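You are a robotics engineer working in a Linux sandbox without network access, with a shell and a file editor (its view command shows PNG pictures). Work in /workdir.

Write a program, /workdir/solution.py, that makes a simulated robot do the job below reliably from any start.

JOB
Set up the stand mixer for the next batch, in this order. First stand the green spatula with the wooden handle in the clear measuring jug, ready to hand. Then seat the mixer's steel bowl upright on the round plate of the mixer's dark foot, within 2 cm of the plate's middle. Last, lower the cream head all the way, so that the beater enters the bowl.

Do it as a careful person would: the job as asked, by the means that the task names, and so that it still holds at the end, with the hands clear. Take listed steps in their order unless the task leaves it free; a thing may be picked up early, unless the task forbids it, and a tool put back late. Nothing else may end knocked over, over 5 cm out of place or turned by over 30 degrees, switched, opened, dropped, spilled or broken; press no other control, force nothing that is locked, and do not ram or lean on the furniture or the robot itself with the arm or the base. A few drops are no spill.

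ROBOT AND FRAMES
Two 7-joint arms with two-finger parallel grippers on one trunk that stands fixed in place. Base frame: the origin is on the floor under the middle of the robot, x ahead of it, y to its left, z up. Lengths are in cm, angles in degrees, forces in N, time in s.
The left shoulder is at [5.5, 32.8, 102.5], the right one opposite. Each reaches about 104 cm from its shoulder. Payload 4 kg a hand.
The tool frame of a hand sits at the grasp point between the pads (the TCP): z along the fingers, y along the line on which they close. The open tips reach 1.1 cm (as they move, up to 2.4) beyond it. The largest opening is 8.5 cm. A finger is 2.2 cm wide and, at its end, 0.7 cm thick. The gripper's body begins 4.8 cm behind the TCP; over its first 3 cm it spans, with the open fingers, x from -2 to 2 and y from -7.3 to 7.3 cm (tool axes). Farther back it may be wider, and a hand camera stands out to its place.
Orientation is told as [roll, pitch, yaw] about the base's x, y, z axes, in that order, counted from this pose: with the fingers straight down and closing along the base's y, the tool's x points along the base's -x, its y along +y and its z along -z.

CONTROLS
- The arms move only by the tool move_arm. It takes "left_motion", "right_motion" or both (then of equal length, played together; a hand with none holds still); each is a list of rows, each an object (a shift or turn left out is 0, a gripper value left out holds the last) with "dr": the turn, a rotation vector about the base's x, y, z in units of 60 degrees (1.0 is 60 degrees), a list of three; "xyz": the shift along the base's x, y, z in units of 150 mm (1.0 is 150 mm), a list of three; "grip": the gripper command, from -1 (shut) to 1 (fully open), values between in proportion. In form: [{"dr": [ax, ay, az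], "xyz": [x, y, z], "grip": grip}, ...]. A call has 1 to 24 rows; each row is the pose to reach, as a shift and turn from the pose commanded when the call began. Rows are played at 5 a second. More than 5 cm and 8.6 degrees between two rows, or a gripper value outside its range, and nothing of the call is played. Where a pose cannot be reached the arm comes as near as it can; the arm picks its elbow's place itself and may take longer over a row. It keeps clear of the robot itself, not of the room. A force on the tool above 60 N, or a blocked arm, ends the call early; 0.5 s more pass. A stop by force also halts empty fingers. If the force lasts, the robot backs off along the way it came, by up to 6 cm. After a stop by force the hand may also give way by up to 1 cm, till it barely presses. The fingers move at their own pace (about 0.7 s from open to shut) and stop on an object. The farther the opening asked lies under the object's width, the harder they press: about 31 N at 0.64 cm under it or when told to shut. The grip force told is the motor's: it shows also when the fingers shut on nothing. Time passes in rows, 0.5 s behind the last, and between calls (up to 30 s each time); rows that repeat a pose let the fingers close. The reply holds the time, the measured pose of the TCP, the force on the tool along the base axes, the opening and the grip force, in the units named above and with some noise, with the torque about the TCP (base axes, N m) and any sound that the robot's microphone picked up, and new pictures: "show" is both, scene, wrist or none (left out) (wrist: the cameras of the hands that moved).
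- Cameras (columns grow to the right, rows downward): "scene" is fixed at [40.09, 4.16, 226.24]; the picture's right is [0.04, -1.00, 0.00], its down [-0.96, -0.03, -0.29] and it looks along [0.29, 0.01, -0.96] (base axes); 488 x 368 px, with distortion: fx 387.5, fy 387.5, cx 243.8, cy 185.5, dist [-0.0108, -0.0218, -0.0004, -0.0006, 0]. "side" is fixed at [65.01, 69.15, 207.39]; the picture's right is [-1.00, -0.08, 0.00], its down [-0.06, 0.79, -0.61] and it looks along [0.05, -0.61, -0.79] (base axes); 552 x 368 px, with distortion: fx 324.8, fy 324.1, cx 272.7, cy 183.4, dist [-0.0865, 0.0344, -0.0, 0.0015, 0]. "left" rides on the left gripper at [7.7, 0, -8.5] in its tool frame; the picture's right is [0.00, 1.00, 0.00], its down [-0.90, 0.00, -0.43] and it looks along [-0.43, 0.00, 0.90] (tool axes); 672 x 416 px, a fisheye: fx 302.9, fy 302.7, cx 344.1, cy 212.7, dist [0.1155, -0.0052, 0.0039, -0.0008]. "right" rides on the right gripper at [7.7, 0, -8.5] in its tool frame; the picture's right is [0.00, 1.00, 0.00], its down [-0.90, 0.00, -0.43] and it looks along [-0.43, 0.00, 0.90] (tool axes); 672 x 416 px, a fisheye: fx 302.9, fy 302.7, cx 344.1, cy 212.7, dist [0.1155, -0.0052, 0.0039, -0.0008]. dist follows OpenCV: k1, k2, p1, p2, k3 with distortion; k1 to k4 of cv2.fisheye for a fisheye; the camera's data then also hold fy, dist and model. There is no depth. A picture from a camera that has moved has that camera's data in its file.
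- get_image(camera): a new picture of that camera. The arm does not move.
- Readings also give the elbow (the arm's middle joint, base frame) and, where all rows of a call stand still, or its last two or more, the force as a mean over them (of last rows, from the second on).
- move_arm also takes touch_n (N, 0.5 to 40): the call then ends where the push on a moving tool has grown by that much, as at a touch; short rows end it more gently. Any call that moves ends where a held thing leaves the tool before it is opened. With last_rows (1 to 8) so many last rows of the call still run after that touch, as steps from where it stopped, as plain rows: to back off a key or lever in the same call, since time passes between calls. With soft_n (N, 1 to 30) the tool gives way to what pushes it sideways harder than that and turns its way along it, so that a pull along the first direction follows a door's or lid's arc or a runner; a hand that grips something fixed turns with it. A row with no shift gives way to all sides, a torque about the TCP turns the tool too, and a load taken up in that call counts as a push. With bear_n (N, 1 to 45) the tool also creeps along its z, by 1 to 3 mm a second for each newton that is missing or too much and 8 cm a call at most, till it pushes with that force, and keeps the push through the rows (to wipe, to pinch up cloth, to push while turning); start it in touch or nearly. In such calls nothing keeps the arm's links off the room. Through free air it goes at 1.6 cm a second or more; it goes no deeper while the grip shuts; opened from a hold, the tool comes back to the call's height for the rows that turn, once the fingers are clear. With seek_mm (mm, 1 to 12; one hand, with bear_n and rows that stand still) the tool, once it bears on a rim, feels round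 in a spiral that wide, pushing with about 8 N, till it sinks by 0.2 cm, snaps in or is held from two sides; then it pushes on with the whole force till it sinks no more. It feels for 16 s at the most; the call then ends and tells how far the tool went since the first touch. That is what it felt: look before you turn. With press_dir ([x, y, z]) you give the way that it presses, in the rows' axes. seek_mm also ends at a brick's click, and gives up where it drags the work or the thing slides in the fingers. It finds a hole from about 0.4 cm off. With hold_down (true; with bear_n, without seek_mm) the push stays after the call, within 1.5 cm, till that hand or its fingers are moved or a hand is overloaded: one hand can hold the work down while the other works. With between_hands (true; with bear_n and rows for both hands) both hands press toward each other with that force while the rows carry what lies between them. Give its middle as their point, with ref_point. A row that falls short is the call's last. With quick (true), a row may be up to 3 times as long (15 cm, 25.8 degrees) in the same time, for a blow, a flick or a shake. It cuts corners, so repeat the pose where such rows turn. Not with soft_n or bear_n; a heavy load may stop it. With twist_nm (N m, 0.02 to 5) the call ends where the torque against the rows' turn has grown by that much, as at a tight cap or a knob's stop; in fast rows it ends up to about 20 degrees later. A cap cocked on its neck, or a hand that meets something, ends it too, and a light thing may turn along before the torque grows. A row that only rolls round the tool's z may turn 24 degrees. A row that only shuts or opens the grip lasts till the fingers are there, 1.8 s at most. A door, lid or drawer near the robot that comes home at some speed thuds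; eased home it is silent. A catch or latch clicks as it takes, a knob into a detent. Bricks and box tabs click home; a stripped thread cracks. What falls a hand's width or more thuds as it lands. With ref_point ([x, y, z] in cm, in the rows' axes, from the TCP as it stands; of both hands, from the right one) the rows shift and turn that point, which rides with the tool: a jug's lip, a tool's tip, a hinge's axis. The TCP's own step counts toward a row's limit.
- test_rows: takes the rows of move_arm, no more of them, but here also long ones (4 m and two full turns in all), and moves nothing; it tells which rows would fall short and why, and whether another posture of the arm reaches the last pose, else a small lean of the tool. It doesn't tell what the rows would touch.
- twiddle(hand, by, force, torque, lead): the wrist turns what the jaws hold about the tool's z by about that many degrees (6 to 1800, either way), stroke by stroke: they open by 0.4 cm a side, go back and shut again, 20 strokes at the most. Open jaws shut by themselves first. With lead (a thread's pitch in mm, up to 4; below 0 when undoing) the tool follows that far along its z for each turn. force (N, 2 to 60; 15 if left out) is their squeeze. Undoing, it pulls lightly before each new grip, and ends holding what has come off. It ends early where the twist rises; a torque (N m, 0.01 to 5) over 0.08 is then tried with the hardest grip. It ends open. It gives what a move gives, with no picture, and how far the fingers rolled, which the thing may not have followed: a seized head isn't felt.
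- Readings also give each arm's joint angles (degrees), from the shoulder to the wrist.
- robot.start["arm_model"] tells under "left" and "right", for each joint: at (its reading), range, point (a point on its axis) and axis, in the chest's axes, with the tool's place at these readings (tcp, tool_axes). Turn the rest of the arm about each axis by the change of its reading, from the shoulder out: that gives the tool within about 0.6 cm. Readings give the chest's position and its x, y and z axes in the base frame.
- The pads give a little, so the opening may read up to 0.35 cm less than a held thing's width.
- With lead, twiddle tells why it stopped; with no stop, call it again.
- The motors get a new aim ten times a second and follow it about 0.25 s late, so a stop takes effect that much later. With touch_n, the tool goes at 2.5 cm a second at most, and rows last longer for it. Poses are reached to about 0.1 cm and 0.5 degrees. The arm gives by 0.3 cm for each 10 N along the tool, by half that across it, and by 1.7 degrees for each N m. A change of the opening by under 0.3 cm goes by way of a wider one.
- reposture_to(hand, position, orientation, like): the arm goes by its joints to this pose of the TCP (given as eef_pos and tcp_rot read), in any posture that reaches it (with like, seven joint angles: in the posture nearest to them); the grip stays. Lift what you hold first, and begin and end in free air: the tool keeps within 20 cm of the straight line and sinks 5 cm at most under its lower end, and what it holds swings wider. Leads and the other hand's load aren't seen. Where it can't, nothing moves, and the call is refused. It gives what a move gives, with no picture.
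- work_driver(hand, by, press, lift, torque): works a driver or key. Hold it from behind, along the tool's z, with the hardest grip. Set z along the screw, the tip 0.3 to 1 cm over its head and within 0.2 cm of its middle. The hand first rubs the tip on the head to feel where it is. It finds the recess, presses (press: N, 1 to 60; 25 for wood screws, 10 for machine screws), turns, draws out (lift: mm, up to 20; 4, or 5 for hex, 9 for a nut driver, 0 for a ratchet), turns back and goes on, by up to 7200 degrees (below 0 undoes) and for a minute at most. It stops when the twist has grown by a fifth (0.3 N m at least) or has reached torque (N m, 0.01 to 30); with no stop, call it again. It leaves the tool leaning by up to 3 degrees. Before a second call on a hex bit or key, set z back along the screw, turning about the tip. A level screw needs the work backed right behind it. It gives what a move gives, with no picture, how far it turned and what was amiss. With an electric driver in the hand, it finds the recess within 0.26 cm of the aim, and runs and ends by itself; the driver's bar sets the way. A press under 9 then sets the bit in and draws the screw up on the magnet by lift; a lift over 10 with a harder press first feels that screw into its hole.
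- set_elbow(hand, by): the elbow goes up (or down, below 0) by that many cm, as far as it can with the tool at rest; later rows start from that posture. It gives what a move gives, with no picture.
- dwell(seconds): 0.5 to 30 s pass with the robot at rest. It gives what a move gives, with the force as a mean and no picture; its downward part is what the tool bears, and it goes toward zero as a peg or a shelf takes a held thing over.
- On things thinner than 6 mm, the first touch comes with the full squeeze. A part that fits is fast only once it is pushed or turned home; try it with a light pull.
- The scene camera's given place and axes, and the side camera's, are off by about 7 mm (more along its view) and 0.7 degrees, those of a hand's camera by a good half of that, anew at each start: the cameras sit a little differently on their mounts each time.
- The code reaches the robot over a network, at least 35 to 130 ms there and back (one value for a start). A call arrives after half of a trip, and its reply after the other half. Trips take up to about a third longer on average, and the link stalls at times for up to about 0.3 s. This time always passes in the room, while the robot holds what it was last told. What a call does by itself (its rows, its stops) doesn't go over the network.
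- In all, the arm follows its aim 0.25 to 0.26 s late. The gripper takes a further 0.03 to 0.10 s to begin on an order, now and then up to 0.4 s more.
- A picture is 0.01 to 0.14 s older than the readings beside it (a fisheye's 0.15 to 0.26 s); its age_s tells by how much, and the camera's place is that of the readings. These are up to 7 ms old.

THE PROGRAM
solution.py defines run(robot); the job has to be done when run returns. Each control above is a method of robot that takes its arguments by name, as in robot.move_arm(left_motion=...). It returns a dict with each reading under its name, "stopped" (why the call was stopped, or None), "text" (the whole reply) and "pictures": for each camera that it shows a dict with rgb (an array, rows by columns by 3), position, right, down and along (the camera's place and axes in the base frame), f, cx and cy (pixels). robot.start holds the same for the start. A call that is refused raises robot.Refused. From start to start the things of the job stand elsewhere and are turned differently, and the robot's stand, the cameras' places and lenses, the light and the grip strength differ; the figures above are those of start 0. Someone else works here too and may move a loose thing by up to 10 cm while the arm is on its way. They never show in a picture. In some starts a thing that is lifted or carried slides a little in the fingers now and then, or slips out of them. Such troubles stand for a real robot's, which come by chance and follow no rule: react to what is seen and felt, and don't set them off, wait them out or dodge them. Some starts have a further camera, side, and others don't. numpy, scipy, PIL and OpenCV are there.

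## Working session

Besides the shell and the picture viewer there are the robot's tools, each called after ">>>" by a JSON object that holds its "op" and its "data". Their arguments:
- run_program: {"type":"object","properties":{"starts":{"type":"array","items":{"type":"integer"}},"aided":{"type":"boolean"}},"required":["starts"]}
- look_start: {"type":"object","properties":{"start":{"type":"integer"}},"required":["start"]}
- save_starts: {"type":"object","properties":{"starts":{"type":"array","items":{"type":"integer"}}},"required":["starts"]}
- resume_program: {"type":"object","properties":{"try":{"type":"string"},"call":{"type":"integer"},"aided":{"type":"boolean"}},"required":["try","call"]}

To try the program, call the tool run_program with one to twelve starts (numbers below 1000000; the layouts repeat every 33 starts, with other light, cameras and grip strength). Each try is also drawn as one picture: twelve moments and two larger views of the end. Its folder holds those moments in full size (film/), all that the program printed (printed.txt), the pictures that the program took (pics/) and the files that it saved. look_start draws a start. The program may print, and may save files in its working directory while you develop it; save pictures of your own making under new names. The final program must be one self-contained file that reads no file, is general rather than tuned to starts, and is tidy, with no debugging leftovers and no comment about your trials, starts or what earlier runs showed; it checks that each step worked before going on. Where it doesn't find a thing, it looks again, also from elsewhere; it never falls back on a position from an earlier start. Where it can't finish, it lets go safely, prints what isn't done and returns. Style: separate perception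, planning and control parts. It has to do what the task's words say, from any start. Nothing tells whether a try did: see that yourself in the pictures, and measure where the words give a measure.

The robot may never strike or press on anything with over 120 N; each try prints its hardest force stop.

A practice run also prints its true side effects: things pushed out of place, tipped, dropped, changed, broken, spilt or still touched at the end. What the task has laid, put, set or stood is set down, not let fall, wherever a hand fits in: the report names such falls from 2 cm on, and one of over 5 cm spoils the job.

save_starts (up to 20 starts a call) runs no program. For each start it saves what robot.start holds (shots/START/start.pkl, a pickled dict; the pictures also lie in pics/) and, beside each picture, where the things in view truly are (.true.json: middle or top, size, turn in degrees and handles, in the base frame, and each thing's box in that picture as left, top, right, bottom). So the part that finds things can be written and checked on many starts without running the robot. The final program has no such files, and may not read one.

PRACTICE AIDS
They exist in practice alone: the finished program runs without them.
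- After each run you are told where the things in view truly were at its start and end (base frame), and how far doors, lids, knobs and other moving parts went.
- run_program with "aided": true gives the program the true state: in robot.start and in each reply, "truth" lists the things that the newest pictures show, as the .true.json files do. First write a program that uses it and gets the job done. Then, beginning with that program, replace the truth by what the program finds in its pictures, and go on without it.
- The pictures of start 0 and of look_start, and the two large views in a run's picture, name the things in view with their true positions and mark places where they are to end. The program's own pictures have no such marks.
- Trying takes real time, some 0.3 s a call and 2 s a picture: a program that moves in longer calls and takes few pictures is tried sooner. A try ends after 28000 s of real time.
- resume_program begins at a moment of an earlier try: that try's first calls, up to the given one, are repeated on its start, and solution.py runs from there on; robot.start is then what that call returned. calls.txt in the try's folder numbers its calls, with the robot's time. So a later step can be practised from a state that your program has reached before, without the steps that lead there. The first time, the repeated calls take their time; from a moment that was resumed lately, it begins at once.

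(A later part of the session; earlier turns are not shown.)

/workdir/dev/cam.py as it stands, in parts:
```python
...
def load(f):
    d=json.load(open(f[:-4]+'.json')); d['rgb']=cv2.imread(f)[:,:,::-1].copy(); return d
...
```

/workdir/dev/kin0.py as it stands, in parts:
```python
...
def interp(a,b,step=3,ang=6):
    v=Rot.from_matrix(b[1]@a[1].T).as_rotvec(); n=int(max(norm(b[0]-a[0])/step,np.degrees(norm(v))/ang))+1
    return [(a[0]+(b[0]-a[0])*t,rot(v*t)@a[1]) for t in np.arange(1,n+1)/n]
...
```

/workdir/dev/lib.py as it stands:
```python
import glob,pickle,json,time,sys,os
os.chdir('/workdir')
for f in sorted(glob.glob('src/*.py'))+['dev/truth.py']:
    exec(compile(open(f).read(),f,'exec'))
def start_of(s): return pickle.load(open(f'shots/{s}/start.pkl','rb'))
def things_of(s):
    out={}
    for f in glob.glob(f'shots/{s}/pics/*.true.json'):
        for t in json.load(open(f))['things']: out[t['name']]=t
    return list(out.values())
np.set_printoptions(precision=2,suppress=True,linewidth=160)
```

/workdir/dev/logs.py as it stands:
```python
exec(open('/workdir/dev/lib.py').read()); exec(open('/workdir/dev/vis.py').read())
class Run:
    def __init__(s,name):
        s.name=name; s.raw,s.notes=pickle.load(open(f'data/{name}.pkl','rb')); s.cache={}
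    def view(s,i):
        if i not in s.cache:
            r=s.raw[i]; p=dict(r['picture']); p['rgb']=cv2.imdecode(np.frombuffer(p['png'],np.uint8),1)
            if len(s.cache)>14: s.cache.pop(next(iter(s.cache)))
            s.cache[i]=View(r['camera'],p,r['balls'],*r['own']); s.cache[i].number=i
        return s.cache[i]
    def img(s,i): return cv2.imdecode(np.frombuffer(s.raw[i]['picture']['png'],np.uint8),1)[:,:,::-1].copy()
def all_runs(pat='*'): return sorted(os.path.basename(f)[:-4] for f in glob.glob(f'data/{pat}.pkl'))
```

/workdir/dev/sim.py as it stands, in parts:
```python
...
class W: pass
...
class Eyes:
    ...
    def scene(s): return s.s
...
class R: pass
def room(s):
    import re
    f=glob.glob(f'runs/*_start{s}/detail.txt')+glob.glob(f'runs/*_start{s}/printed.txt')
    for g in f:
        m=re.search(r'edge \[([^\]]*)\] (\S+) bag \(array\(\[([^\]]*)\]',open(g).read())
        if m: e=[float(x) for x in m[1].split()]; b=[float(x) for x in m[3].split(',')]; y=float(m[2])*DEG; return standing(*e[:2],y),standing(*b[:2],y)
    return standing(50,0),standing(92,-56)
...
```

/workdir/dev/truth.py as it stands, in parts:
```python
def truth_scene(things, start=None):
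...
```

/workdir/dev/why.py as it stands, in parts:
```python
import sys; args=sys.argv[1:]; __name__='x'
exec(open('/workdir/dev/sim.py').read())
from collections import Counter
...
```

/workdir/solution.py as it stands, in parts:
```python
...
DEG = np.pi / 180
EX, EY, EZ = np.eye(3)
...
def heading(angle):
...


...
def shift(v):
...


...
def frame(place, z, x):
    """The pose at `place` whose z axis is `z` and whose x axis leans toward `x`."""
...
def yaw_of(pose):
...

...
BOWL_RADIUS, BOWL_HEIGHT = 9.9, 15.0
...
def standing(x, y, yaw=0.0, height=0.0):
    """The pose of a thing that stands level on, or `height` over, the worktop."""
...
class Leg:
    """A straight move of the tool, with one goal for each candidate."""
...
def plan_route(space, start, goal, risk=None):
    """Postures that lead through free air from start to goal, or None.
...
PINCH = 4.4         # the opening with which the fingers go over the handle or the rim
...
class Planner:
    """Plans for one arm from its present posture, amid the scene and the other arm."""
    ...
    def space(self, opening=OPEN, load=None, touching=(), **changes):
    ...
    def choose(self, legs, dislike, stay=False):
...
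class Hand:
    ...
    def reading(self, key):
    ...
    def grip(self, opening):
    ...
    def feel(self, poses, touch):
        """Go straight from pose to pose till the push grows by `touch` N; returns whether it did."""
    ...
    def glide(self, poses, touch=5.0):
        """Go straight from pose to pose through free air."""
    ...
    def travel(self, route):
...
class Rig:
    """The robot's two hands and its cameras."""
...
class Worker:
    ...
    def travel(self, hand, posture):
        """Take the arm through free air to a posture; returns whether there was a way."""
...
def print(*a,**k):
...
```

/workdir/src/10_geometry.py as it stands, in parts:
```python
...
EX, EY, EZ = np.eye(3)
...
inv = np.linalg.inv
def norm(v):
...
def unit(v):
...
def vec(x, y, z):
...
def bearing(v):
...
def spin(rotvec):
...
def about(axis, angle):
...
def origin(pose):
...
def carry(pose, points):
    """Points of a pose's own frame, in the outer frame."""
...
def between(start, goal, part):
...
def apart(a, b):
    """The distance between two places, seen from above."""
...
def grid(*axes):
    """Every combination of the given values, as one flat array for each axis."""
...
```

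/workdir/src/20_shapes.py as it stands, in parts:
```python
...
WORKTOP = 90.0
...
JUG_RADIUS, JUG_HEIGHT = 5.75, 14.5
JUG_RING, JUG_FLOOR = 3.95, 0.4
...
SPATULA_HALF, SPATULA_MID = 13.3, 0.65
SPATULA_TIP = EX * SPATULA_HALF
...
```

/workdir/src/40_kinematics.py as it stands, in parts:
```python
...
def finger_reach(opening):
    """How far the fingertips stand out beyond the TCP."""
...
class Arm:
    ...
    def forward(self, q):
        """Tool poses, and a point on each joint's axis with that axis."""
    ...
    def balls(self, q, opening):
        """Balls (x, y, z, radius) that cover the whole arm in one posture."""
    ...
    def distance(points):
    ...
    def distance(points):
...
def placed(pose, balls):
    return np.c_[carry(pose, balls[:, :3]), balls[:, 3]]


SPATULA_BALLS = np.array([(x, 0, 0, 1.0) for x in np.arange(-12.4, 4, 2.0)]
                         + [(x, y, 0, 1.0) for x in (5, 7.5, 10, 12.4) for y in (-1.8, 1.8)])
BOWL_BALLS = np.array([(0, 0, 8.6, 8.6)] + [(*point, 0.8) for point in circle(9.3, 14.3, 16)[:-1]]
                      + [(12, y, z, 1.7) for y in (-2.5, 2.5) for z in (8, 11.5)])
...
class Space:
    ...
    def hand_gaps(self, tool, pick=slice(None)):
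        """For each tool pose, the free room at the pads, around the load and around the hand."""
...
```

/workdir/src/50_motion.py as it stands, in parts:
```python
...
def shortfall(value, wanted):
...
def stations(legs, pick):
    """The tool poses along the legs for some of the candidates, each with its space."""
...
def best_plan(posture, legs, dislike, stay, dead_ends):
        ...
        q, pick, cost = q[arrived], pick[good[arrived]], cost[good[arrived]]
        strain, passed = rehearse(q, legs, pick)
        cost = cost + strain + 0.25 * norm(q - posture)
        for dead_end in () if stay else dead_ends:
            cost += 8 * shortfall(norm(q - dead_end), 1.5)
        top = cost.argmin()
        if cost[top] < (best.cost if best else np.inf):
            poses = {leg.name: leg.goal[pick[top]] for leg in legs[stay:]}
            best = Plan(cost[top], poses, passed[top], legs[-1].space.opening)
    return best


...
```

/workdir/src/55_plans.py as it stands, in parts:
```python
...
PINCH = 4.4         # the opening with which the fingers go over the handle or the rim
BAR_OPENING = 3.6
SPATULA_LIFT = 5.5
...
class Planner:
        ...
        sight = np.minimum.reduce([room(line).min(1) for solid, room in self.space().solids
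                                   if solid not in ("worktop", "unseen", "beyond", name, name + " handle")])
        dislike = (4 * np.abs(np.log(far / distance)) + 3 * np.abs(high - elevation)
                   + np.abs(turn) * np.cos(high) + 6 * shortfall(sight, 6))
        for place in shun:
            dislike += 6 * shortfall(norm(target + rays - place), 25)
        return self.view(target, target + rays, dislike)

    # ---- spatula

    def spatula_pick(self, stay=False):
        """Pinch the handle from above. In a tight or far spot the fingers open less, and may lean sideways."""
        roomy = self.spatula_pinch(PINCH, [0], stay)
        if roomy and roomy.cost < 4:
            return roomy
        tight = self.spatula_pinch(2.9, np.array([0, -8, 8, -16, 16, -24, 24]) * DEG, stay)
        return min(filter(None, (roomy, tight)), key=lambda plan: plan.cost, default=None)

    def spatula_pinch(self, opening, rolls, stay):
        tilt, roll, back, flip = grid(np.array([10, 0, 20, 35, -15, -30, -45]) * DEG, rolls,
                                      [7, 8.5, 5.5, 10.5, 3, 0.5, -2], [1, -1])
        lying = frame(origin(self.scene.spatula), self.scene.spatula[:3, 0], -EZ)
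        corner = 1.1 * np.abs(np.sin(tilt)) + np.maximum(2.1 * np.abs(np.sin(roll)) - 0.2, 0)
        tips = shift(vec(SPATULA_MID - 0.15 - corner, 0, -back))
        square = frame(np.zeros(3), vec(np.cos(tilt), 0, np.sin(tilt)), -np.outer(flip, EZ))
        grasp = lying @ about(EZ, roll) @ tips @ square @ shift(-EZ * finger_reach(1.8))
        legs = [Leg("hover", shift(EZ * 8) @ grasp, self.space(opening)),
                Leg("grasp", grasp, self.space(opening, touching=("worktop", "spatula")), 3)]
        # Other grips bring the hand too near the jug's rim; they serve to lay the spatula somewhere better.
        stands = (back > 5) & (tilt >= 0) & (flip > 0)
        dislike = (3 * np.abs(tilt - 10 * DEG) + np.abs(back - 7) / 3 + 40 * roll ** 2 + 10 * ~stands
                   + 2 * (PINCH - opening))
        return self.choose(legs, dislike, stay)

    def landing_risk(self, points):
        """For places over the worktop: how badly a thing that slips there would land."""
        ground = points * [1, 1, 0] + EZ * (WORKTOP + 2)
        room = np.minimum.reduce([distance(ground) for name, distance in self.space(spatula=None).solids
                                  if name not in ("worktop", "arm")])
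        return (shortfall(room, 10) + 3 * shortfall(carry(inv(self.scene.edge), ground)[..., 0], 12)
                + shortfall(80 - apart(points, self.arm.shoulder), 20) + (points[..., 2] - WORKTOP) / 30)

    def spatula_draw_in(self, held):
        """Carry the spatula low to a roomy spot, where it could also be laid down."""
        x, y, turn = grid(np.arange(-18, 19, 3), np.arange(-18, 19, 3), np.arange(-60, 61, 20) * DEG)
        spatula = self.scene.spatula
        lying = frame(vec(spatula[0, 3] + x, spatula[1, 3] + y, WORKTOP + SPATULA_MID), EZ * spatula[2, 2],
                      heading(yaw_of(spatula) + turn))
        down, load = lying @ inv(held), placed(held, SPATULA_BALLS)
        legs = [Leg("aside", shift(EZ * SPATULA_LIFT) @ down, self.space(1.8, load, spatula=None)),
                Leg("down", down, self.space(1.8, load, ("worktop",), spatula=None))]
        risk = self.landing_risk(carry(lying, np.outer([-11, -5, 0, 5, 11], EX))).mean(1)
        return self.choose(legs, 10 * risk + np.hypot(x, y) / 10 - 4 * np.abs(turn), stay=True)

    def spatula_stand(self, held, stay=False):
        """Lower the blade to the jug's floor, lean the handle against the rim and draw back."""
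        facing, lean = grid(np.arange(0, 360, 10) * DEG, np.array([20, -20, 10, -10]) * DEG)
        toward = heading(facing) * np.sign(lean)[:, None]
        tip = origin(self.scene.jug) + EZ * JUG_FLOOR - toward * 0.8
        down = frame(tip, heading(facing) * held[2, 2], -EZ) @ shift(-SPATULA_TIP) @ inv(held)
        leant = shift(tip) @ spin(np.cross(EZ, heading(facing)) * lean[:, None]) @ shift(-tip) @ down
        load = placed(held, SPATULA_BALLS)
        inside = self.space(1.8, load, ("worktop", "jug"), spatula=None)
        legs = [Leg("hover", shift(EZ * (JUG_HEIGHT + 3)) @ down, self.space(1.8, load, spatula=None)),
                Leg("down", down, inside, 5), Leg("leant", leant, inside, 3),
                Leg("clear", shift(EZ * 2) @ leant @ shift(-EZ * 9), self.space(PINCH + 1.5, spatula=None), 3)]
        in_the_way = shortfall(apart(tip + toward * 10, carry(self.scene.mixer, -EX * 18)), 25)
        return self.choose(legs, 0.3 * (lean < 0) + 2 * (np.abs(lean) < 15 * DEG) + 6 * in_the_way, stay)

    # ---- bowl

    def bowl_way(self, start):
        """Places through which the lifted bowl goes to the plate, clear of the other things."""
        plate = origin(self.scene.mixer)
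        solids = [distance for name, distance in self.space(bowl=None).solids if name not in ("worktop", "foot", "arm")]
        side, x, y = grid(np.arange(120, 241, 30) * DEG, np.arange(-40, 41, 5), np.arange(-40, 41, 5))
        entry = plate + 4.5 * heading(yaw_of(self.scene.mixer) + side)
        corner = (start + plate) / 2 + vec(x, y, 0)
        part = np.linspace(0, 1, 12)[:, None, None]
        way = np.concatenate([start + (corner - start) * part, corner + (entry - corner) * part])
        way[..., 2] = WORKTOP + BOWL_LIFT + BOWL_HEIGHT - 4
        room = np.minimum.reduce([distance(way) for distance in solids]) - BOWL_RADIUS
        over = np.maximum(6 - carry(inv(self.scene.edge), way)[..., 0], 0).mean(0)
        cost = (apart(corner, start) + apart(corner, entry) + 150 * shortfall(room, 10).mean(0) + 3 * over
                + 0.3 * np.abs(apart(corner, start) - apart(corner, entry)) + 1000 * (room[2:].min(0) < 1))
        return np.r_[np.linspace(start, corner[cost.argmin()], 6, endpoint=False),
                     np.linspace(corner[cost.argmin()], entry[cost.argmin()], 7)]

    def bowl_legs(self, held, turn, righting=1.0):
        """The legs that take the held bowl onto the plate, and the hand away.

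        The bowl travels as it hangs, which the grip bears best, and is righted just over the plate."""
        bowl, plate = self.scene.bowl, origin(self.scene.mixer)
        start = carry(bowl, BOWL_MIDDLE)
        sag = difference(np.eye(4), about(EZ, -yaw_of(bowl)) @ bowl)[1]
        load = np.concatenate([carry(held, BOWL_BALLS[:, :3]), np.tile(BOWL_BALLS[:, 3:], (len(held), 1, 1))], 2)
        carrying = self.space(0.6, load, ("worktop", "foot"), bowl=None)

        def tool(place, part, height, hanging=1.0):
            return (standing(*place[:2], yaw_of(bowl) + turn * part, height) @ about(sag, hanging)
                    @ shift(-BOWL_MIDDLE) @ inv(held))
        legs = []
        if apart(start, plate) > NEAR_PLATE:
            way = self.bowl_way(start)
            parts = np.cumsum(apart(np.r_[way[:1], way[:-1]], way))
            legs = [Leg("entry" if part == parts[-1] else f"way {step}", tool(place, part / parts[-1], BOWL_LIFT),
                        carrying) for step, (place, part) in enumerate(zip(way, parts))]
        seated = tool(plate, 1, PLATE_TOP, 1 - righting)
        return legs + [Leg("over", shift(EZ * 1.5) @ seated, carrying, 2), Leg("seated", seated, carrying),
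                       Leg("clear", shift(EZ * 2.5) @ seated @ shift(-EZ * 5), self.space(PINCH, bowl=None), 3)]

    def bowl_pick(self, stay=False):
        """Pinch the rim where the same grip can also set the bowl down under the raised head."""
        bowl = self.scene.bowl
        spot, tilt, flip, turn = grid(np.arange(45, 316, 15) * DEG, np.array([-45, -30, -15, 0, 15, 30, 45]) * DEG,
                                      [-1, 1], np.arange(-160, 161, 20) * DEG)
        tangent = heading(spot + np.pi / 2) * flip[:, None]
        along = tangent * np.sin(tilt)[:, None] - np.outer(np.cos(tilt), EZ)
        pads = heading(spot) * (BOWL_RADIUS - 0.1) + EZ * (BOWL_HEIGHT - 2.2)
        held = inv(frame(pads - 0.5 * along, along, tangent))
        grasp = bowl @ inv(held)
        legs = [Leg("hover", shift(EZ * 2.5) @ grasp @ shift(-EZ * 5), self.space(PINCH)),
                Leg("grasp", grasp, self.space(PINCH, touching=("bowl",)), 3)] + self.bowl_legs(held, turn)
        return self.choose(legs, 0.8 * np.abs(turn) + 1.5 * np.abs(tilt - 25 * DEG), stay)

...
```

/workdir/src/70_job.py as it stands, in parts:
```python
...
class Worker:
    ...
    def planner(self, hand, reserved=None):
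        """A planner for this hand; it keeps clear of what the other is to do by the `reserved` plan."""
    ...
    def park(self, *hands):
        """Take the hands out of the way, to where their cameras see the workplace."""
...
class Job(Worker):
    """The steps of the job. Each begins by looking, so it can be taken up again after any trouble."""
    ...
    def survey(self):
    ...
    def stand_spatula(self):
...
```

View /workdir/runs/011_start19/film.png

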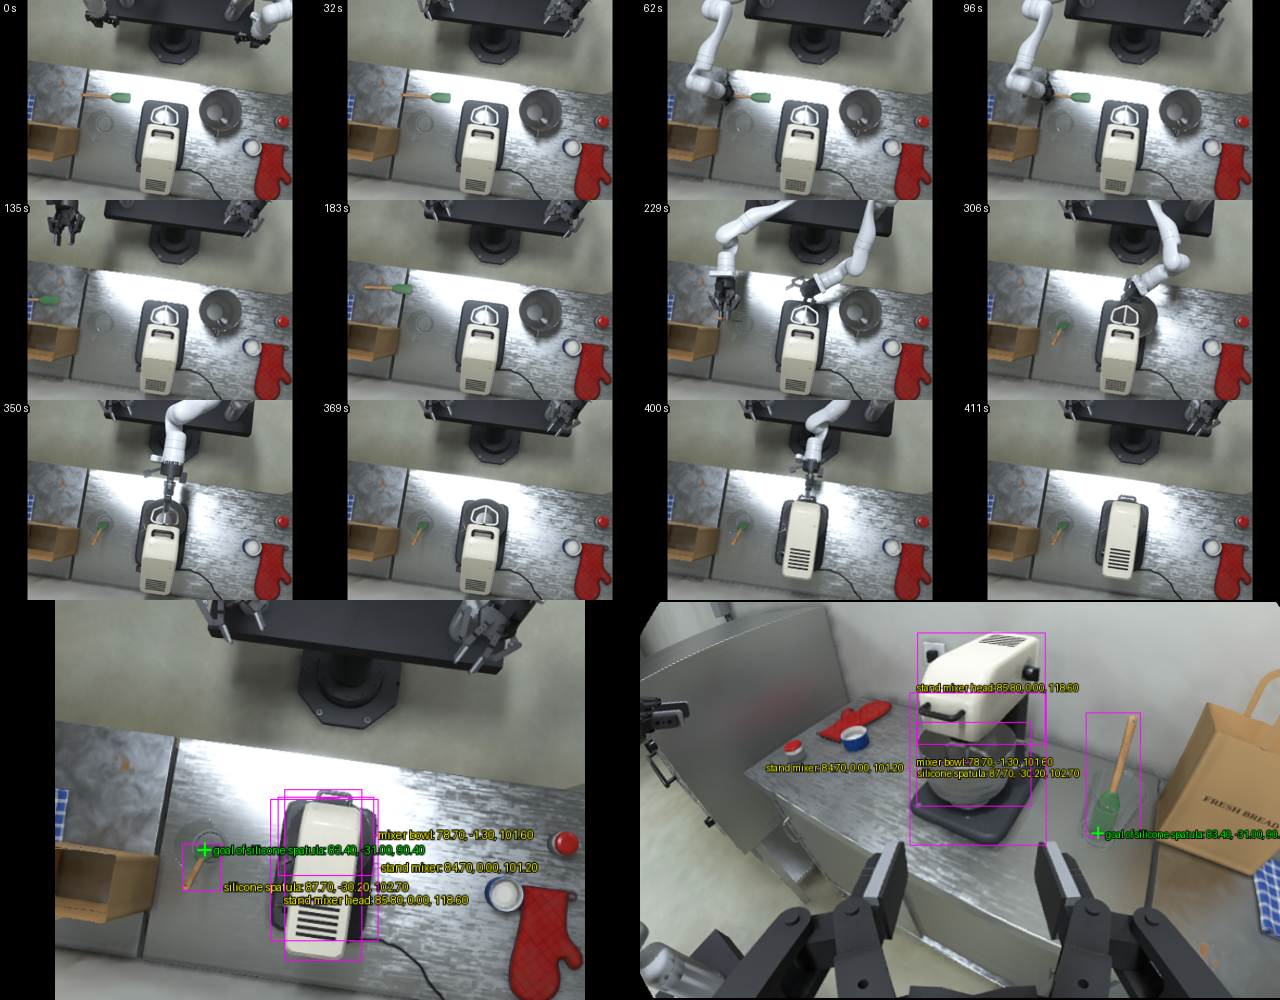

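```bash
cd /workdir; cat > dev/ex6.py <<'EOF'

def run(robot):
    np.set_printoptions(precision=2,suppress=True,linewidth=160)
    truth={}
    def see(hand):
        r=robot.get_image(camera=hand.name); t=r['truth']; t=t.get('things',t) if isinstance(t,dict) else t
        for x in t: truth[x['name']]=x
        r=robot.get_image(camera='side'); t=r['truth']; t=t.get('things',t) if isinstance(t,dict) else t
        for x in t: truth[x['name']]=x
    import pickle
    st=pickle.load(open('/workdir/shots/18/start.pkl','rb')) if False else None
    rig=Rig(robot); hand=rig.hands[0]; see(hand); r=robot.get_image(camera='scene')
    for x in (r['truth'].get('things') if isinstance(r['truth'],dict) else r['truth']): truth[x['name']]=x
    hand.grip(PINCH)
    for tilt,depth in ((45,2.2),(30,2.2),(30,3.2),(15,2.2),(15,3.8),(0,2.2),(0,4.2),(45,2.2)):
        sc=truth_scene(list(truth.values())); sc.edge=standing(53,0); bowl=sc.bowl
        pl=Planner(hand.arm,hand.posture,sc,rig.shoulders,rig.hands[1].balls,[])
        spot=np.array([100*DEG-yaw_of(bowl)]*2); flip=np.array([-1,1]); tangent=heading(spot+np.pi/2)
        along=-tangent*np.sin(tilt*DEG)-EZ*np.cos(tilt*DEG)
        pads=heading(spot)*(BOWL_RADIUS-.1)+EZ*(BOWL_HEIGHT-depth)
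        grasp=bowl@frame(pads-.5*along,along,tangent*flip[:,None])
        legs=[Leg("hover", shift(EZ * 3.5) @ grasp @ shift(-EZ * 5), pl.space(PINCH)),Leg("grasp", grasp, pl.space(PINCH, bowl=None), 3)]
        p=pl.choose(legs,np.zeros(2))
        hand.travel(plan_route(pl.space(PINCH),hand.posture,p.postures[0])); hand.glide([p.poses['hover']],None)
        t=hand.feel([p.poses['grasp']],4); f0=hand.reading('ft_force'); hand.grip(0); o0=hand.opening; g=hand.tool
        hand.feel([shift(EZ*5)@g],20); see(hand); a=truth['mixer bowl']['tilt'],hand.opening
        hand.feel([shift(EZ*5+EY*6)@g,shift(EZ*5)@g],None)
        r=robot.dwell(seconds=3); hand.readings.update(r); see(hand)
        print(tilt,depth,'touch',t,'open',o0,a,'later',truth['mixer bowl']['tilt'],hand.opening,'F',hand.reading('ft_force'),'T',hand.reading('torque'),hand.reading('grasp_force'),truth['mixer bowl']['centre'],truth['mixer bowl']['yaw'])
        hand.feel([g],None); hand.grip(PINCH); hand.feel([p.poses['hover']],None); see(hand); print('    down',truth['mixer bowl']['centre'],truth['mixer bowl']['yaw'])
EOF
cat src/*.py dev/truth.py dev/ex6.py > solution.py
python3 - <<'EOF'
exec(open('/workdir/dev/lib.py').read())
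st=start_of(18); print(np.array(st['arm_model']['left']['range']))
EOF
```

```text
[[-175.  175.]
 [-126.  126.]
 [-175.  175.]
 [   2.  145.]
 [-175.  175.]
 [-117.  117.]
 [-175.  175.]]
```

>>> {"op": "run_program", "data": {"starts": [18], "aided": true}}

```text
start 18: the program ran to its end; ended at 181 s after 145 calls; force stops 0; side effects: none; picture: runs/012_start18/film.png
truly, at the start (base frame, cm): silicone spatula middle [56.9, -9.7, 90.6], turned 87.0 degrees; jug top [94.5, -25.7, 90.4], turned -26.0 degrees; mixer bowl middle [67.6, 26.6, 97.5], turned 0.0 degrees; stand mixer middle [84.7, 0.0, 101.2], turned -90.0 degrees; stand mixer head middle [94.3, 0.0, 126.2], turned to 50.0 degrees (shut 0.0, open 50.0)
truly, at the end (base frame, cm): silicone spatula middle [56.9, -9.7, 90.6], turned 87.0 degrees; jug top [94.5, -25.7, 90.4], turned -26.0 degrees; mixer bowl middle [66.3, 28.4, 97.5], turned -4.0 degrees; stand mixer middle [84.7, 0.0, 101.2], turned -90.0 degrees; stand mixer head middle [94.3, 0.0, 126.2], turned to 50.0 degrees (shut 0.0, open 50.0); dial middle [69.7, 61.0, 94.8], turned to 0.0 degrees (shut 0.0, open 355.0); kitchen timer middle [69.7, 61.0, 91.7], turned -90.0 degrees; milk dish middle [84.7, 47.0, 92.3], turned 0.0 degrees; stand mixer beater middle [77.3, 0.0, 122.4], turned to 0.0 degrees (shut 0.0, open 180.0)
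truly, parts that move: stand mixer head turns from 0 (shut) to 50 (open) degrees: 50 at the start, 50 to 50 on the way, 50 at the end; dial turns from 0 (shut) to 355 (open) degrees: 0 at the start, 0 to 0 on the way, 0 at the end; stand mixer beater turns from 0 (shut) to 180 (open) degrees: 0 at the start, 0 to 0 on the way, 0 at the end
45 2.2 touch False open 0.59 (8, 0.77) later 11 0.92 F [ 0.1 -0.3 -6.2] T [0.53 0.05 0.  ] 19.6 [66.4, 27.7, 100.3] -8.0
    down [67.4, 26.8, 97.5] -1.0
30 2.2 touch False open 0.35 (4, 0.48) later 4 0.48 F [-0.2  0.7 -6.3] T [0.57 0.09 0.  ] 18.5 [66.6, 27.1, 101.7] -5.0
    down [67.1, 27.0, 97.5] -3.0
30 3.2 touch False open 0.6 (5, 0.69) later 6 0.69 F [ 1.   0.4 -6. ] T [0.57 0.08 0.02] 20.1 [65.8, 27.1, 101.5] -10.0
    down [66.4, 27.3, 97.5] -6.0
15 2.2 touch False open 0.41 (3, 0.54) later 2 0.54 F [-0.1  0.5 -5.3] T [0.55 0.12 0.  ] 18.1 [66.6, 27.7, 101.9] -6.0
    down [66.3, 27.7, 97.5] -5.0
15 3.8 touch False open 0.44 (2, 0.41) later 1 0.47 F [ 0.3  0.2 -4.6] T [0.56 0.11 0.  ] 17.4 [66.1, 27.9, 102.3] -5.0
    down [66.1, 28.0, 97.5] -5.0
0 2.2 touch False open 0.27 (2, 0.33) later 2 0.34 F [-0.7 -0.3 -7.1] T [0.52 0.16 0.01] 16.7 [66.4, 28.8, 102.0] -2.0
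    down [66.7, 28.3, 97.5] -2.0
0 4.2 touch False open 0.45 (6, 0.51) later 6 0.58 F [-1.3 -0.4 -6.4] T [0.52 0.15 0.02] 18.8 [66.5, 29.1, 101.5] -2.0
    down [66.7, 28.5, 97.5] -2.0
45 2.2 touch False open 0.69 (9, 0.76) later 10 0.83 F [ 0.1 -0.4 -5.7] T [ 0.48  0.05 -0.02] 19.6 [65.6, 29.6, 100.9] -10.0
    down [66.3, 28.4, 97.5] -4.0
```

```bash
cd /workdir; cat > dev/b1.py <<'EOF'
import sys; args=sys.argv[1:]; __name__='x'
exec(open('/workdir/dev/sim.py').read())
def pick(self,tilts,depths):
        bowl = self.scene.bowl
        spot, tilt, depth, flip, turn = grid(np.arange(45, 316, 15) * DEG, np.array(tilts) * DEG, depths, [-1, 1], np.arange(-160, 161, 20) * DEG)
        tangent = heading(spot + np.pi / 2) * flip[:, None]
        along = tangent * np.sin(tilt)[:, None] - np.outer(np.cos(tilt), EZ)
        pads = heading(spot) * (BOWL_RADIUS - 0.1) + np.outer(BOWL_HEIGHT - depth,EZ)
        held = inv(frame(pads - 0.5 * along, along, tangent))
        grasp = bowl @ inv(held)
        legs = [Leg("hover", shift(EZ * 3.5) @ grasp @ shift(-EZ * 5), self.space(PINCH)),
                Leg("grasp", grasp, self.space(PINCH, touching=("bowl",)), 3)] + self.bowl_legs(held, turn)
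        p=self.choose(legs, 0.8 * np.abs(turn))
        if not p: return None
        k=np.argmin(np.abs(legs[1].goal-p.poses['grasp']).sum((1,2))+np.abs(legs[-1].goal-p.poses['clear']).sum((1,2)))
        worst={}
        for si,(tool,space) in enumerate(stations(legs,np.array([k]))):
            for s in space.solids:
                g=replace(space,solids=[s]).hand_gaps(tool,np.array([k]))[0]
                for kk,part in enumerate(('pad','load','hand')): worst[s[0],part]=min(worst.get((s[0],part),(99,0)),(round(float(g[kk]),1),si))
        at=carry(inv(self.scene.mixer),origin(p.poses['seated']))
        return round(p.cost,1),int(tilt[k]/DEG),int(turn[k]/DEG),int(bearing(at)/DEG),sorted((v,k) for k,v in worst.items() if k[1]=='hand' or k[0] not in('bowl',))[:3]
for s in map(int,args):
    robot=R(); robot.start=start_of(s); W.sc=truth_scene(things_of(s)); W.sc.edge,W.sc.bag=room(s); W.hold=None; W.steps=W.hops=0; W.mover=None; W.rng=np.random.default_rng(0)
    job=Job(robot); job.survey(); job.park(*job.rig.hands)
    for tilts,depths in (([45,-45],[2.2]),([30,-30],[2.2]),([30,-30],[3.0]),([20,-20],[3.4]),([10,-10],[3.6])):
        for h in job.rig.hands[:1]: builtins.print(s,h.name,tilts[0],depths,pick(job.planner(h),tilts,depths))
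EOF
OMP_NUM_THREADS=1 python3 dev/b1.py 18 20 10 8
```

```text
18 left 45 [2.2] (np.float64(3.6), 45, -59, -156, [((1.0, 3), ('bowl', 'hand')), ((1.4, 19), ('beater', 'hand')), ((1.9, 18), ('column', 'load'))])
18 left 30 [2.2] (np.float64(4.7), -29, -59, 93, [((0.5, 20), ('beater', 'hand')), ((1.3, 3), ('bowl', 'hand')), ((1.9, 18), ('column', 'load'))])
18 left 30 [3.0] (np.float64(4.4), -29, -59, 93, [((0.6, 22), ('beater', 'hand')), ((1.2, 3), ('bowl', 'hand')), ((1.9, 18), ('column', 'load'))])
18 left 20 [3.4] None
18 left 10 [3.6] None
20 left 45 [2.2] (np.float64(2.6), 45, 0, -84, [((1.0, 3), ('bowl', 'hand')), ((1.3, 18), ('beyond', 'load')), ((1.6, 18), ('column', 'load'))])
20 left 30 [2.2] (np.float64(4.2), -29, 0, -41, [((1.0, 21), ('beater', 'hand')), ((1.3, 3), ('bowl', 'hand')), ((1.3, 18), ('beyond', 'load'))])
20 left 30 [3.0] (np.float64(3.7), -29, 0, -41, [((1.2, 3), ('bowl', 'hand')), ((1.2, 22), ('beater', 'hand')), ((1.3, 18), ('beyond', 'load'))])
20 left 20 [3.4] None
20 left 10 [3.6] None
10 left 45 [2.2] None
10 left 30 [2.2] None
10 left 30 [3.0] None
10 left 20 [3.4] None
10 left 10 [3.6] None
8 left 45 [2.2] (np.float64(3.7), 45, -59, 107, [((1.0, 3), ('bowl', 'hand')), ((1.1, 19), ('beater', 'hand')), ((1.9, 18), ('column', 'load'))])
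8 left 30 [2.2] (np.float64(4.8), -29, -59, 93, [((0.5, 20), ('beater', 'hand')), ((1.3, 3), ('bowl', 'hand')), ((1.9, 18), ('column', 'load'))])
8 left 30 [3.0] (np.float64(4.7), -29, -59, 50, [((0.7, 21), ('beater', 'hand')), ((1.2, 3), ('bowl', 'hand')), ((1.9, 18), ('column', 'load'))])
8 left 20 [3.4] None
8 left 10 [3.6] None
```

```bash
cd /workdir; cat > /tmp/a.py <<'EOF'
exec(open('/workdir/dev/logs.py').read())
for name in sys.argv[1:]:
    r=Run(name); last={}
    print(name)
    for i,v in enumerate(r.raw):
        for k in ('silicone spatula','jug','mixer bowl'):
            t=v['truth'].get(k)
            if not t: continue
            c=np.array(t.get('centre',t.get('top')))
            if k in last and norm(c-last[k])>.7 and c[2]<(92.5 if k!='mixer bowl' else 97.7): print('  view',i,v['camera'],'t=%.0f'%v['clock'],k,last[k],c,t.get('yaw'),t.get('tilt'))
            last[k]=c
EOF
python3 /tmp/a.py 011_start15 011_start19 011_start20 011_start14 009_start6; sed -n 26,42p runs/011_start15/calls.txt | tr '\n' ';'
```

```text
011_start15
  view 13 left t=69 silicone spatula [ 57.6 -34.1  90.6] [ 65.5 -30.1  90.6] 133.0 0
011_start19
  view 23 left t=137 silicone spatula [ 68.9 -32.8  96.1] [ 76.  -70.9  91. ] 95.0 7
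  view 30 left t=182 silicone spatula [ 75.8 -71.   96.5] [ 67.3 -54.1  90.6] 95.0 0
011_start20
011_start14
  view 36 left t=142 mixer bowl [87.8 34.  97.7] [86.4 36.4 97.5] -8.0 0
009_start6
26 41.4 s get_image;27 43.2 s move_arm;28 45.8 s reposture_to;29 48.1 s reposture_to;30 48.2 s get_image;31 49.2 s move_arm;32 49.3 s get_image;33 50.3 s move_arm;34 54.2 s move_arm;35 55.4 s move_arm;36 57.0 s move_arm;37 60.7 s move_arm;38 63.0 s reposture_to;39 65.0 s reposture_to;40 66.9 s reposture_to;41 68.9 s reposture_to;42 69.0 s get_image;Traceback (most recent call last):
  File "/tmp/a.py", line 10, in <module>
    if k in last and norm(c-last[k])>.7 and c[2]<(92.5 if k!='mixer bowl' else 97.7): print('  view',i,v['camera'],'t=%.0f'%v['clock'],k,last[k],c,t.get('yaw'),t.get('tilt'))
                                                                                                                            ~^^^^^^^^^
KeyError: 'clock'
```

```bash
cd /workdir; cat > dev/b2.py <<'EOF'
import sys; args=sys.argv[1:]; __name__='x'
exec(open('/workdir/dev/sim.py').read())
_pr=plan_route
def plan_route(space,a,b,risk=None,*k):
    t=time.time(); r=_pr(space,a,b,risk,*k)
    if risk and r is not None:
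        q=np.vstack([np.linspace(x,y,int(norm(x-y)/.05)+2) for x,y in zip(r,r[1:])]); p=space.arm.forward(q)[0]@W.hold[2]; c=origin(p)
        A,B=c[0],c[-1]; u=unit((B-A)*[1,1,0]); s=np.clip((c-A)@u,0,apart(A,B)); off=apart(c,A+s[:,None]*u)
        builtins.print(seed,'dq',((b-a)/DEG).astype(int),'len %.1f'%norm(np.diff(r,axis=0)).sum(),'n',len(r),'off %.0f high %.0f edge %.0f flat %.1f'%(off.max(),c[:,2].max()-90,carry(inv(W.sc.edge),c)[:,0].min(),(p[:,2,0]>-.7).sum()*.05),'%.1fs'%(time.time()-t))
        PATHS.append((W.sc.edge,copy.deepcopy(W.sc),c,p))
    return r
PATHS=[]
for seed in map(int,args):
    s=seed%100;robot=R(); robot.start=start_of(s); W.sc=truth_scene(things_of(s)); W.sc.edge,W.sc.bag=room(s); W.hold=None; W.steps=W.hops=0; W.mover=W.slip=None; W.rng=np.random.default_rng(0)
    job=Job(robot); job.survey()
    try: job.stand_spatula()
    except Trouble as t: builtins.print(seed,t)
EOF
export OMP_NUM_THREADS=1; python3 dev/b2.py 0 1 2 3 4 5 6 7 8 9 10 11 > /tmp/s1.txt & python3 dev/b2.py 12 13 14 15 16 17 18 19 20 21 22 > /tmp/s2.txt; wait; cat /tmp/s1.txt /tmp/s2.txt
```

```text
0 dq [ 42 -17  12  14  74 -16  -7] len 2.1 n 4 off 11 high 42 edge 6 flat 1.1 0.4s
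1 dq [-24   8 -45 -23 -37 -12 150] len 3.3 n 4 off 9 high 33 edge 13 flat 2.4 0.5s
2 dq [ 65   5  70  -5  31 -38  35] len 2.4 n 4 off 22 high 35 edge 13 flat 1.5 0.5s
3 dq [ -27  -10   24   13 -101   -5   20] len 2.4 n 4 off 16 high 36 edge 9 flat 1.2 0.4s
4 dq [-50   9 -12 -28 -85  24  -5] len 2.2 n 4 off 19 high 39 edge 13 flat 1.1 0.4s
5 dq [   1    3   13  -15  114 -142  -55] len 3.8 n 3 off 21 high 76 edge 13 flat 3.2 1.5s
6 dq [   6   -4   36   16 -124  -64   46] len 2.9 n 3 off 12 high 33 edge 12 flat 1.0 1.1s
7 dq [ 34 -11  22   9  77  22   3] len 1.9 n 4 off 6 high 38 edge 6 flat 1.1 0.6s
8 dq [ -33   10  -79  -23  -64 -130   10] len 4.0 n 4 off 14 high 61 edge 11 flat 3.4 1.7s
9 dq [-32 -13 -18   8 -68  43 -11] len 2.0 n 3 off 9 high 33 edge 11 flat 0.8 0.7s
10 dq [ -65    9  -95  -23  -84 -126  -23] len 4.1 n 4 off 12 high 35 edge 13 flat 1.7 0.9s
11 dq [ 27   0   9  -7  68 -47 -10] len 1.8 n 4 off 7 high 34 edge 11 flat 1.0 0.7s
12 dq [  19  -11   44   16   42  -15 -161] len 3.8 n 4 off 6 high 33 edge 5 flat 2.9 1.3s
13 dq [ 40   2  15 -21  66 -39  50] len 2.4 n 4 off 11 high 40 edge 7 flat 1.1 1.0s
14 dq [ 20 -33  19  37  66   3  13] len 1.8 n 4 off 1 high 35 edge 5 flat 1.0 0.7s
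15 dq [ 15   8 -42 -10 116 -12  -3] len 2.4 n 3 off 4 high 35 edge 12 flat 1.2 0.8s
16 dq [ 50   7  31   0  57 -46  -8] len 2.3 n 4 off 16 high 37 edge 10 flat 1.1 0.7s
17 dq [-38  -6 -18 -11 -73   6 -44] len 2.1 n 4 off 18 high 34 edge 12 flat 1.0 0.6s
18 dq [  18   12   49    3   97 -148  -61] len 3.9 n 3 off 28 high 69 edge 12 flat 3.2 1.6s
19 dq [ 63  -7  72  21  31 -50   7] len 2.6 n 5 off 25 high 56 edge 14 flat 1.2 0.5s
20 dq [  8  -7  22  23 -83  38 -16] len 2.1 n 3 off 15 high 33 edge 13 flat 0.9 0.6s
21 dq [-13  -1   7   9 -93  21   3] len 2.0 n 4 off 15 high 36 edge 13 flat 1.2 0.7s
22 dq [-56   4 -11 -17 -82  13  27] len 2.1 n 4 off 6 high 41 edge 9 flat 1.1 0.7s
```

```bash
cd /workdir; python3 - <<'EOF'
import re
p='src/55_plans.py'; s=open(p).read()
a=s.index("    # ---- spatula\n"); b=s.index("    # ---- bowl\n")
new='''    # ---- spatula

    def landing_risk(self, points):
        """For places over the worktop: how badly a thing that slips there would land."""
        ground = points * [1, 1, 0] + EZ * (WORKTOP + 2)
        room = np.minimum.reduce([distance(ground) for name, distance in self.space(spatula=None).solids
                                  if name not in ("worktop", "arm")])
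        return (shortfall(room, 10) + 3 * shortfall(carry(inv(self.scene.edge), ground)[..., 0], 16)
                + shortfall(80 - apart(points, self.arm.shoulder), 20) + (points[..., 2] - WORKTOP) / 30)

    def spatula_pinch(self, opening, tilt, roll, back, flip):
        """The legs that bring the fingers around the handle, `back` cm behind the middle, and their dislike."""
        lying = frame(origin(self.scene.spatula), self.scene.spatula[:3, 0], -EZ)
        corner = 1.1 * np.abs(np.sin(tilt)) + np.maximum(2.1 * np.abs(np.sin(roll)) - 0.2, 0)
        tips = shift(vec(SPATULA_MID - 0.15 - corner, 0, -back))
        square = frame(np.zeros(3), vec(np.cos(tilt), 0, np.sin(tilt)), -np.outer(flip, EZ))
        grasp = lying @ about(EZ, roll) @ tips @ square @ shift(-EZ * finger_reach(1.8))
        legs = [Leg("above", shift(EZ * 8) @ grasp, self.space(opening)),
                Leg("grasp", grasp, self.space(opening, touching=("worktop", "spatula")), 3)]
        return legs, 3 * np.abs(tilt - 10 * DEG) + np.abs(back - 7) / 3 + 40 * roll ** 2 + 2 * (PINCH - opening)

    def spatula_legs(self, held, facing, lean, start=None, via=None):
        """The legs that stand the held spatula in the jug, and their dislike.

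        From `start` it is turned upright on its way to `via`. Its blade is lowered to the jug's floor,
        its handle is leant against the rim, and the hand draws back."""
        toward = heading(facing) * np.sign(lean)[:, None]
        tip = origin(self.scene.jug) + EZ * JUG_FLOOR - toward * 0.8
        upright = frame(tip, heading(facing) * held[:, 2:3, 2], -EZ) @ shift(-SPATULA_TIP)
        over, down = shift(EZ * (JUG_HEIGHT + 3.5)) @ upright, upright @ inv(held)
        leant = shift(tip) @ spin(np.cross(EZ, heading(facing)) * lean[:, None]) @ shift(-tip) @ down
        load = placed(held, SPATULA_BALLS)
        free, inside = (self.space(1.8, load, touching, spatula=None) for touching in ((), ("worktop", "jug")))
        in_the_way = shortfall(apart(tip + toward * 10, carry(self.scene.mixer, -EX * 18)), 25)
        legs, dislike = [], 0.3 * (lean < 0) + 2 * (np.abs(lean) < 15 * DEG) + 6 * in_the_way
        if start is not None:
            turned = shift((via - origin(over)) * [1, 1, 0]) @ over
            way = [between(start, turned, part) for part in np.arange(1, 9) / 8]
            way += [between(turned, over, part) for part in np.arange(1, 4) / 4]
            legs = [Leg(f"way {step}", pose @ inv(held), free) for step, pose in enumerate(way)]
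            dislike = (dislike + 4 * self.landing_risk(origin(np.array(way))).mean(0)
                       + (apart(origin(start), via) + apart(via, tip)) / 25)
        return legs + [Leg("above", over @ inv(held), free), Leg("down", down, inside, 5), Leg("leant", leant, inside, 3),
                       Leg("clear", shift(EZ * 2) @ leant @ shift(-EZ * 9), self.space(PINCH + 1.5, spatula=None), 3)
                       ], dislike

    def spatula_vias(self):
        start, jug = origin(self.scene.spatula), origin(self.scene.jug)
        part, x, y = grid([0.1, 0.55], [-8, 0, 8], [-8, 0, 8])
        return start + np.outer(part, jug - start) + vec(x, y, 0)

    def spatula_pick(self, stay=False):
        """Pinch the handle from above, best so that the arm can go straight on to the jug.

        In a tight or far spot any grip will do, to lay the spatula somewhere better."""
        vias = self.spatula_vias()
        tilt, back, facing, via = grid(np.array([10, 0, 20]) * DEG, [7, 8.5], np.arange(0, 360, 20) * DEG,
                                       np.arange(0, len(vias), 2))
        legs, dislike = self.spatula_pinch(PINCH, tilt, 0 * tilt, back, np.ones(len(tilt)))
        onward, toil = self.spatula_legs(inv(legs[1].goal) @ self.scene.spatula, facing, np.full(len(tilt), 20 * DEG),
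                                         shift(EZ * SPATULA_LIFT) @ self.scene.spatula, vias[via])
        lift = Leg("lift", shift(EZ * SPATULA_LIFT) @ legs[1].goal, legs[0].space)
        plans = [self.choose(legs + [lift] + [replace(leg, name="then " + leg.name) for leg in onward], dislike + toil, stay)]
        for opening, rolls in ((PINCH, [0]), (NARROW, [0, -8, 8, -16, 16, -24, 24])):
            if all(plan is None or plan.cost > 14 for plan in plans):
                tilt, roll, back, flip = grid(np.radians([10, 0, 20, 35, -15, -30, -45]), np.radians(rolls),
                                              [7, 8.5, 5.5, 10.5, 3, 0.5, -2], [1, -1])
                legs, dislike = self.spatula_pinch(opening, tilt, roll, back, flip)
                stands = (back > 5) & (tilt >= 0) & (flip > 0)
                plans.append(self.choose(legs, dislike + np.where(stands, 10, 20), stay))
        return min(filter(None, plans), key=lambda plan: plan.cost, default=None)

    def spatula_carry(self, held):
        """Go straight on from the present posture to the jug, over places where a slip would do least harm."""
        vias = self.spatula_vias()
        facing, lean, via = grid(np.arange(0, 360, 10) * DEG, np.radians([20, -20]), np.arange(len(vias)))
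        return self.choose(*self.spatula_legs(np.tile(held, (len(via), 1, 1)), facing, lean, self.scene.spatula,
                                              vias[via]), stay=True)

    def spatula_stand(self, held, stay=False):
        facing, lean = grid(np.arange(0, 360, 10) * DEG, np.radians([20, -20, 10, -10]))
        return self.choose(*self.spatula_legs(np.tile(held, (len(lean), 1, 1)), facing, lean), stay)

    def spatula_draw_in(self, held):
        """Carry the spatula low to a roomy spot, where it can be laid down."""
        x, y, turn = grid(np.arange(-18, 19, 3), np.arange(-18, 19, 3), np.arange(-60, 61, 20) * DEG)
        spatula = self.scene.spatula
        lying = frame(vec(spatula[0, 3] + x, spatula[1, 3] + y, WORKTOP + SPATULA_MID), EZ * spatula[2, 2],
                      heading(yaw_of(spatula) + turn))
        down, load = lying @ inv(held), placed(held, SPATULA_BALLS)
        legs = [Leg("aside", shift(EZ * SPATULA_LIFT) @ down, self.space(1.8, load, spatula=None)),
                Leg("down", down, self.space(1.8, load, ("worktop",), spatula=None))]
        risk = self.landing_risk(carry(lying, np.outer([-11, -5, 0, 5, 11], EX))).mean(1)
        return self.choose(legs, 10 * risk + np.hypot(x, y) / 10 - 4 * np.abs(turn), stay=True)

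'''
s=s[:a]+new+s[b:]
s=s.replace('BAR_OPENING = 3.6','NARROW = 2.9\nBAR_OPENING = 3.6').replace('Leg("hover"','Leg("above"')
s=s.replace('''        load = np.concatenate([carry(held, BOWL_BALLS[:, :3]), np.tile(BOWL_BALLS[:, 3:], (len(held), 1, 1))], 2)
        carrying = self.space(0.6, load, ("worktop", "foot"), bowl=None)''','''        carrying = self.space(0.6, placed(held, BOWL_BALLS), ("worktop", "foot"), bowl=None)''')
s=s.replace('''        spot, tilt, flip, turn = grid(np.arange(45, 316, 15) * DEG, np.array([-45, -30, -15, 0, 15, 30, 45]) * DEG,
                                      [-1, 1], np.arange(-160, 161, 20) * DEG)''','''        spot, tilt, flip, turn = grid(np.arange(45, 316, 15) * DEG, np.radians([-30, 30, -37, 37, -45, 45]),
                                      [-1, 1], np.arange(-160, 161, 20) * DEG)''')
s=s.replace('''        pads = heading(spot) * (BOWL_RADIUS - 0.1) + EZ * (BOWL_HEIGHT - 2.2)
''','''        depth = np.interp(np.abs(tilt), np.radians([30, 45]), [3.0, 2.2])
        pads = heading(spot) * (BOWL_RADIUS - 0.1) + np.outer(BOWL_HEIGHT - depth, EZ)
''')
s=s.replace('''        return self.choose(legs, 0.8 * np.abs(turn) + 1.5 * np.abs(tilt - 25 * DEG), stay)''','''        return self.choose(legs, 0.8 * np.abs(turn) + 8 * (np.abs(tilt) - 30 * DEG), stay)''')
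s=s.replace('''"""Pinch the rim where the same grip can also set the bowl down under the raised head."""''','''"""Pinch the rim where the same grip can also set the bowl down under the raised head.

        The steeper the fingers stand, the better they bear the bowl, but the nearer they come to the beater."""''')
s=s.replace('''Leg("above", shift(EZ * 2.5) @ grasp @ shift(-EZ * 5), self.space(PINCH))''','''Leg("above", shift(EZ * 3) @ grasp @ shift(-EZ * 5), self.space(PINCH))''')
open(p,'w').write(s)
p='src/40_kinematics.py'; s=open(p).read()
s=s.replace('''    return np.c_[carry(pose, balls[:, :3]), balls[:, 3]]''','''    centres = carry(pose, balls[:, :3])
    return np.concatenate([centres, np.broadcast_to(balls[:, 3:], centres[..., :1].shape)], -1)''')
open(p,'w').write(s)
p='src/50_motion.py'; s=open(p).read()
s=s.replace("legs[-1].space.opening)","legs[int(stay)].space.opening)")
open(p,'w').write(s)
EOF
cat > dev/b3.py <<'EOF'
import sys; args=sys.argv[1:]; __name__='x'
exec(open('/workdir/dev/sim.py').read())
for s in map(int,args):
    robot=R(); robot.start=start_of(s); W.sc=truth_scene(things_of(s)); W.sc.edge,W.sc.bag=room(s); W.hold=None; W.steps=W.hops=0; W.mover=W.slip=None; W.rng=np.random.default_rng(0)
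    job=Job(robot); job.survey()
    for h in job.rig.hands:
        t=time.time(); p=job.planner(h).spatula_pick(); t=time.time()-t
        if not p: builtins.print(s,h.name,None); continue
        c=None
        if 'lift' in p.poses:
            held=inv(p.poses['grasp'])@W.sc.spatula; pl=job.planner(h); pl.posture=p.postures[4]; pl.scene=replace(pl.scene,spatula=p.poses['lift']@held); t2=time.time(); c=pl.spatula_carry(held); t2=time.time()-t2
        builtins.print(s,h.name,'%.1f'%p.cost,'lift' in p.poses,'%.1fs'%t,c and ('%.1f %.1fs'%(c.cost,t2), ((c.postures[-1]-c.postures[0])/DEG).astype(int),int(np.abs(np.diff(c.postures,axis=0)).max()/DEG),int(np.abs(c.postures[:,5]).min()/DEG)))
EOF
export OMP_NUM_THREADS=1; python3 dev/b3.py 0 1 2 3 4 5 6 7 8 9 10 11 > /tmp/s1.txt & python3 dev/b3.py 12 13 14 15 16 17 18 19 20 21 22 > /tmp/s2.txt; wait; cat /tmp/s1.txt /tmp/s2.txt
```

```text
0 left 24.5 False 0.3s None
0 right 9.7 True 1.1s ('8.5 0.3s', array([ 39,  -2,  20, -25,  52,   0,  20]), 13, 67)
1 left 24.5 False 0.2s None
1 right 7.7 True 0.8s ('7.9 0.3s', array([ 28,  -2,  12, -13,  60,   3,  42]), 13, 63)
2 left 24.5 False 0.3s None
2 right 9.2 True 0.8s ('9.4 0.4s', array([ 28,  20,   6, -44,  69,  13,  78]), 14, 57)
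3 left 11.4 False 0.2s None
3 right 9.1 True 0.9s ('9.6 0.3s', array([-55,   1,   6,  -9, -76, -10,  14]), 17, 42)
4 left 11.9 False 0.1s None
4 right 6.2 True 0.8s ('6.9 0.3s', array([-35,  16,  10, -31, -80,  23, -16]), 12, 58)
5 left 22.9 False 0.3s None
5 right 13.9 True 0.4s ('13.2 0.3s', array([-36,   2, -67, -24,  69, -71,  38]), 23, 1)
6 left None
6 right 12.3 True 0.3s ('11.2 0.3s', array([  3, -11,  19,  24,   6, -83, -15]), 24, 1)
7 left 9.3 True 0.6s ('8.8 0.3s', array([-16, -16, -16,  20, -50, -37,  10]), 17, 50)
7 right 10.0 True 0.9s ('9.7 0.4s', array([ 19, -17,   7,  14,  67,   3,  28]), 13, 49)
8 left 12.4 False 0.1s None
8 right 10.6 True 1.0s ('11.0 0.5s', array([-26,  -1, -11, -28, -38,  42, -94]), 21, 40)
9 left 15.7 False 0.3s None
9 right 7.8 True 0.8s ('8.5 0.3s', array([-34,  -4,  -2,   0, -57,  31, -23]), 21, 43)
10 left 21.6 False 0.1s None
10 right 8.5 True 0.9s ('9.0 0.3s', array([ -64,   33,  -47,  -59,   12,   -1, -130]), 22, 48)
11 left 22.9 False 0.4s None
11 right 8.3 True 0.9s ('8.3 0.3s', array([  6,   9,   2, -28,  45, -30,   6]), 15, 27)
12 left 10.9 False 0.7s None
12 right 10.7 True 1.0s ('11.3 0.4s', array([   4,  -13,   40,   13,   23,  -12, -148]), 23, 63)
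13 left 11.0 False 0.5s None
13 right 12.9 False 0.1s None
14 left 12.4 False 0.5s None
14 right 9.2 True 1.1s ('9.2 0.4s', array([ 25, -25,  21,  31,  59,  -5,  11]), 12, 55)
15 left 26.1 False 0.3s None
15 right 7.5 True 1.1s ('7.5 0.4s', array([ 25,  -5,   8,   0,  54, -33, -16]), 19, 51)
16 left 18.6 False 0.4s None
16 right 7.6 True 0.9s ('8.0 0.3s', array([ 14,  12,   4, -27,  64,   3,   3]), 10, 57)
17 left 12.6 False 0.1s None
17 right 6.7 True 1.0s ('7.5 0.3s', array([-40,  15,  -5, -38, -68, -14, -87]), 13, 63)
18 left 18.2 False 0.3s None
18 right 11.6 True 0.8s ('10.7 0.3s', array([ 12,   9,  13, -19,  64, -28,  44]), 24, 42)
19 left 35.7 False 0.1s None
19 right 6.2 True 0.8s ('6.3 0.3s', array([ 32, -14,  12,  19,  55, -24,   3]), 13, 61)
20 left 22.0 False 0.2s None
20 right 7.4 True 1.1s ('7.9 0.5s', array([-16,  -8, -12,  -3, -52,  28, -30]), 16, 56)
21 left 16.2 False 0.4s None
21 right 11.7 True 0.9s ('9.1 0.5s', array([-35,  -1,  -9,   6, -64,  24,  12]), 15, 59)
22 left 11.1 False 0.7s None
22 right 6.6 True 1.1s ('7.1 0.5s', array([-60,   6,  -1, -18, -68,  11,  41]), 11, 73)
```

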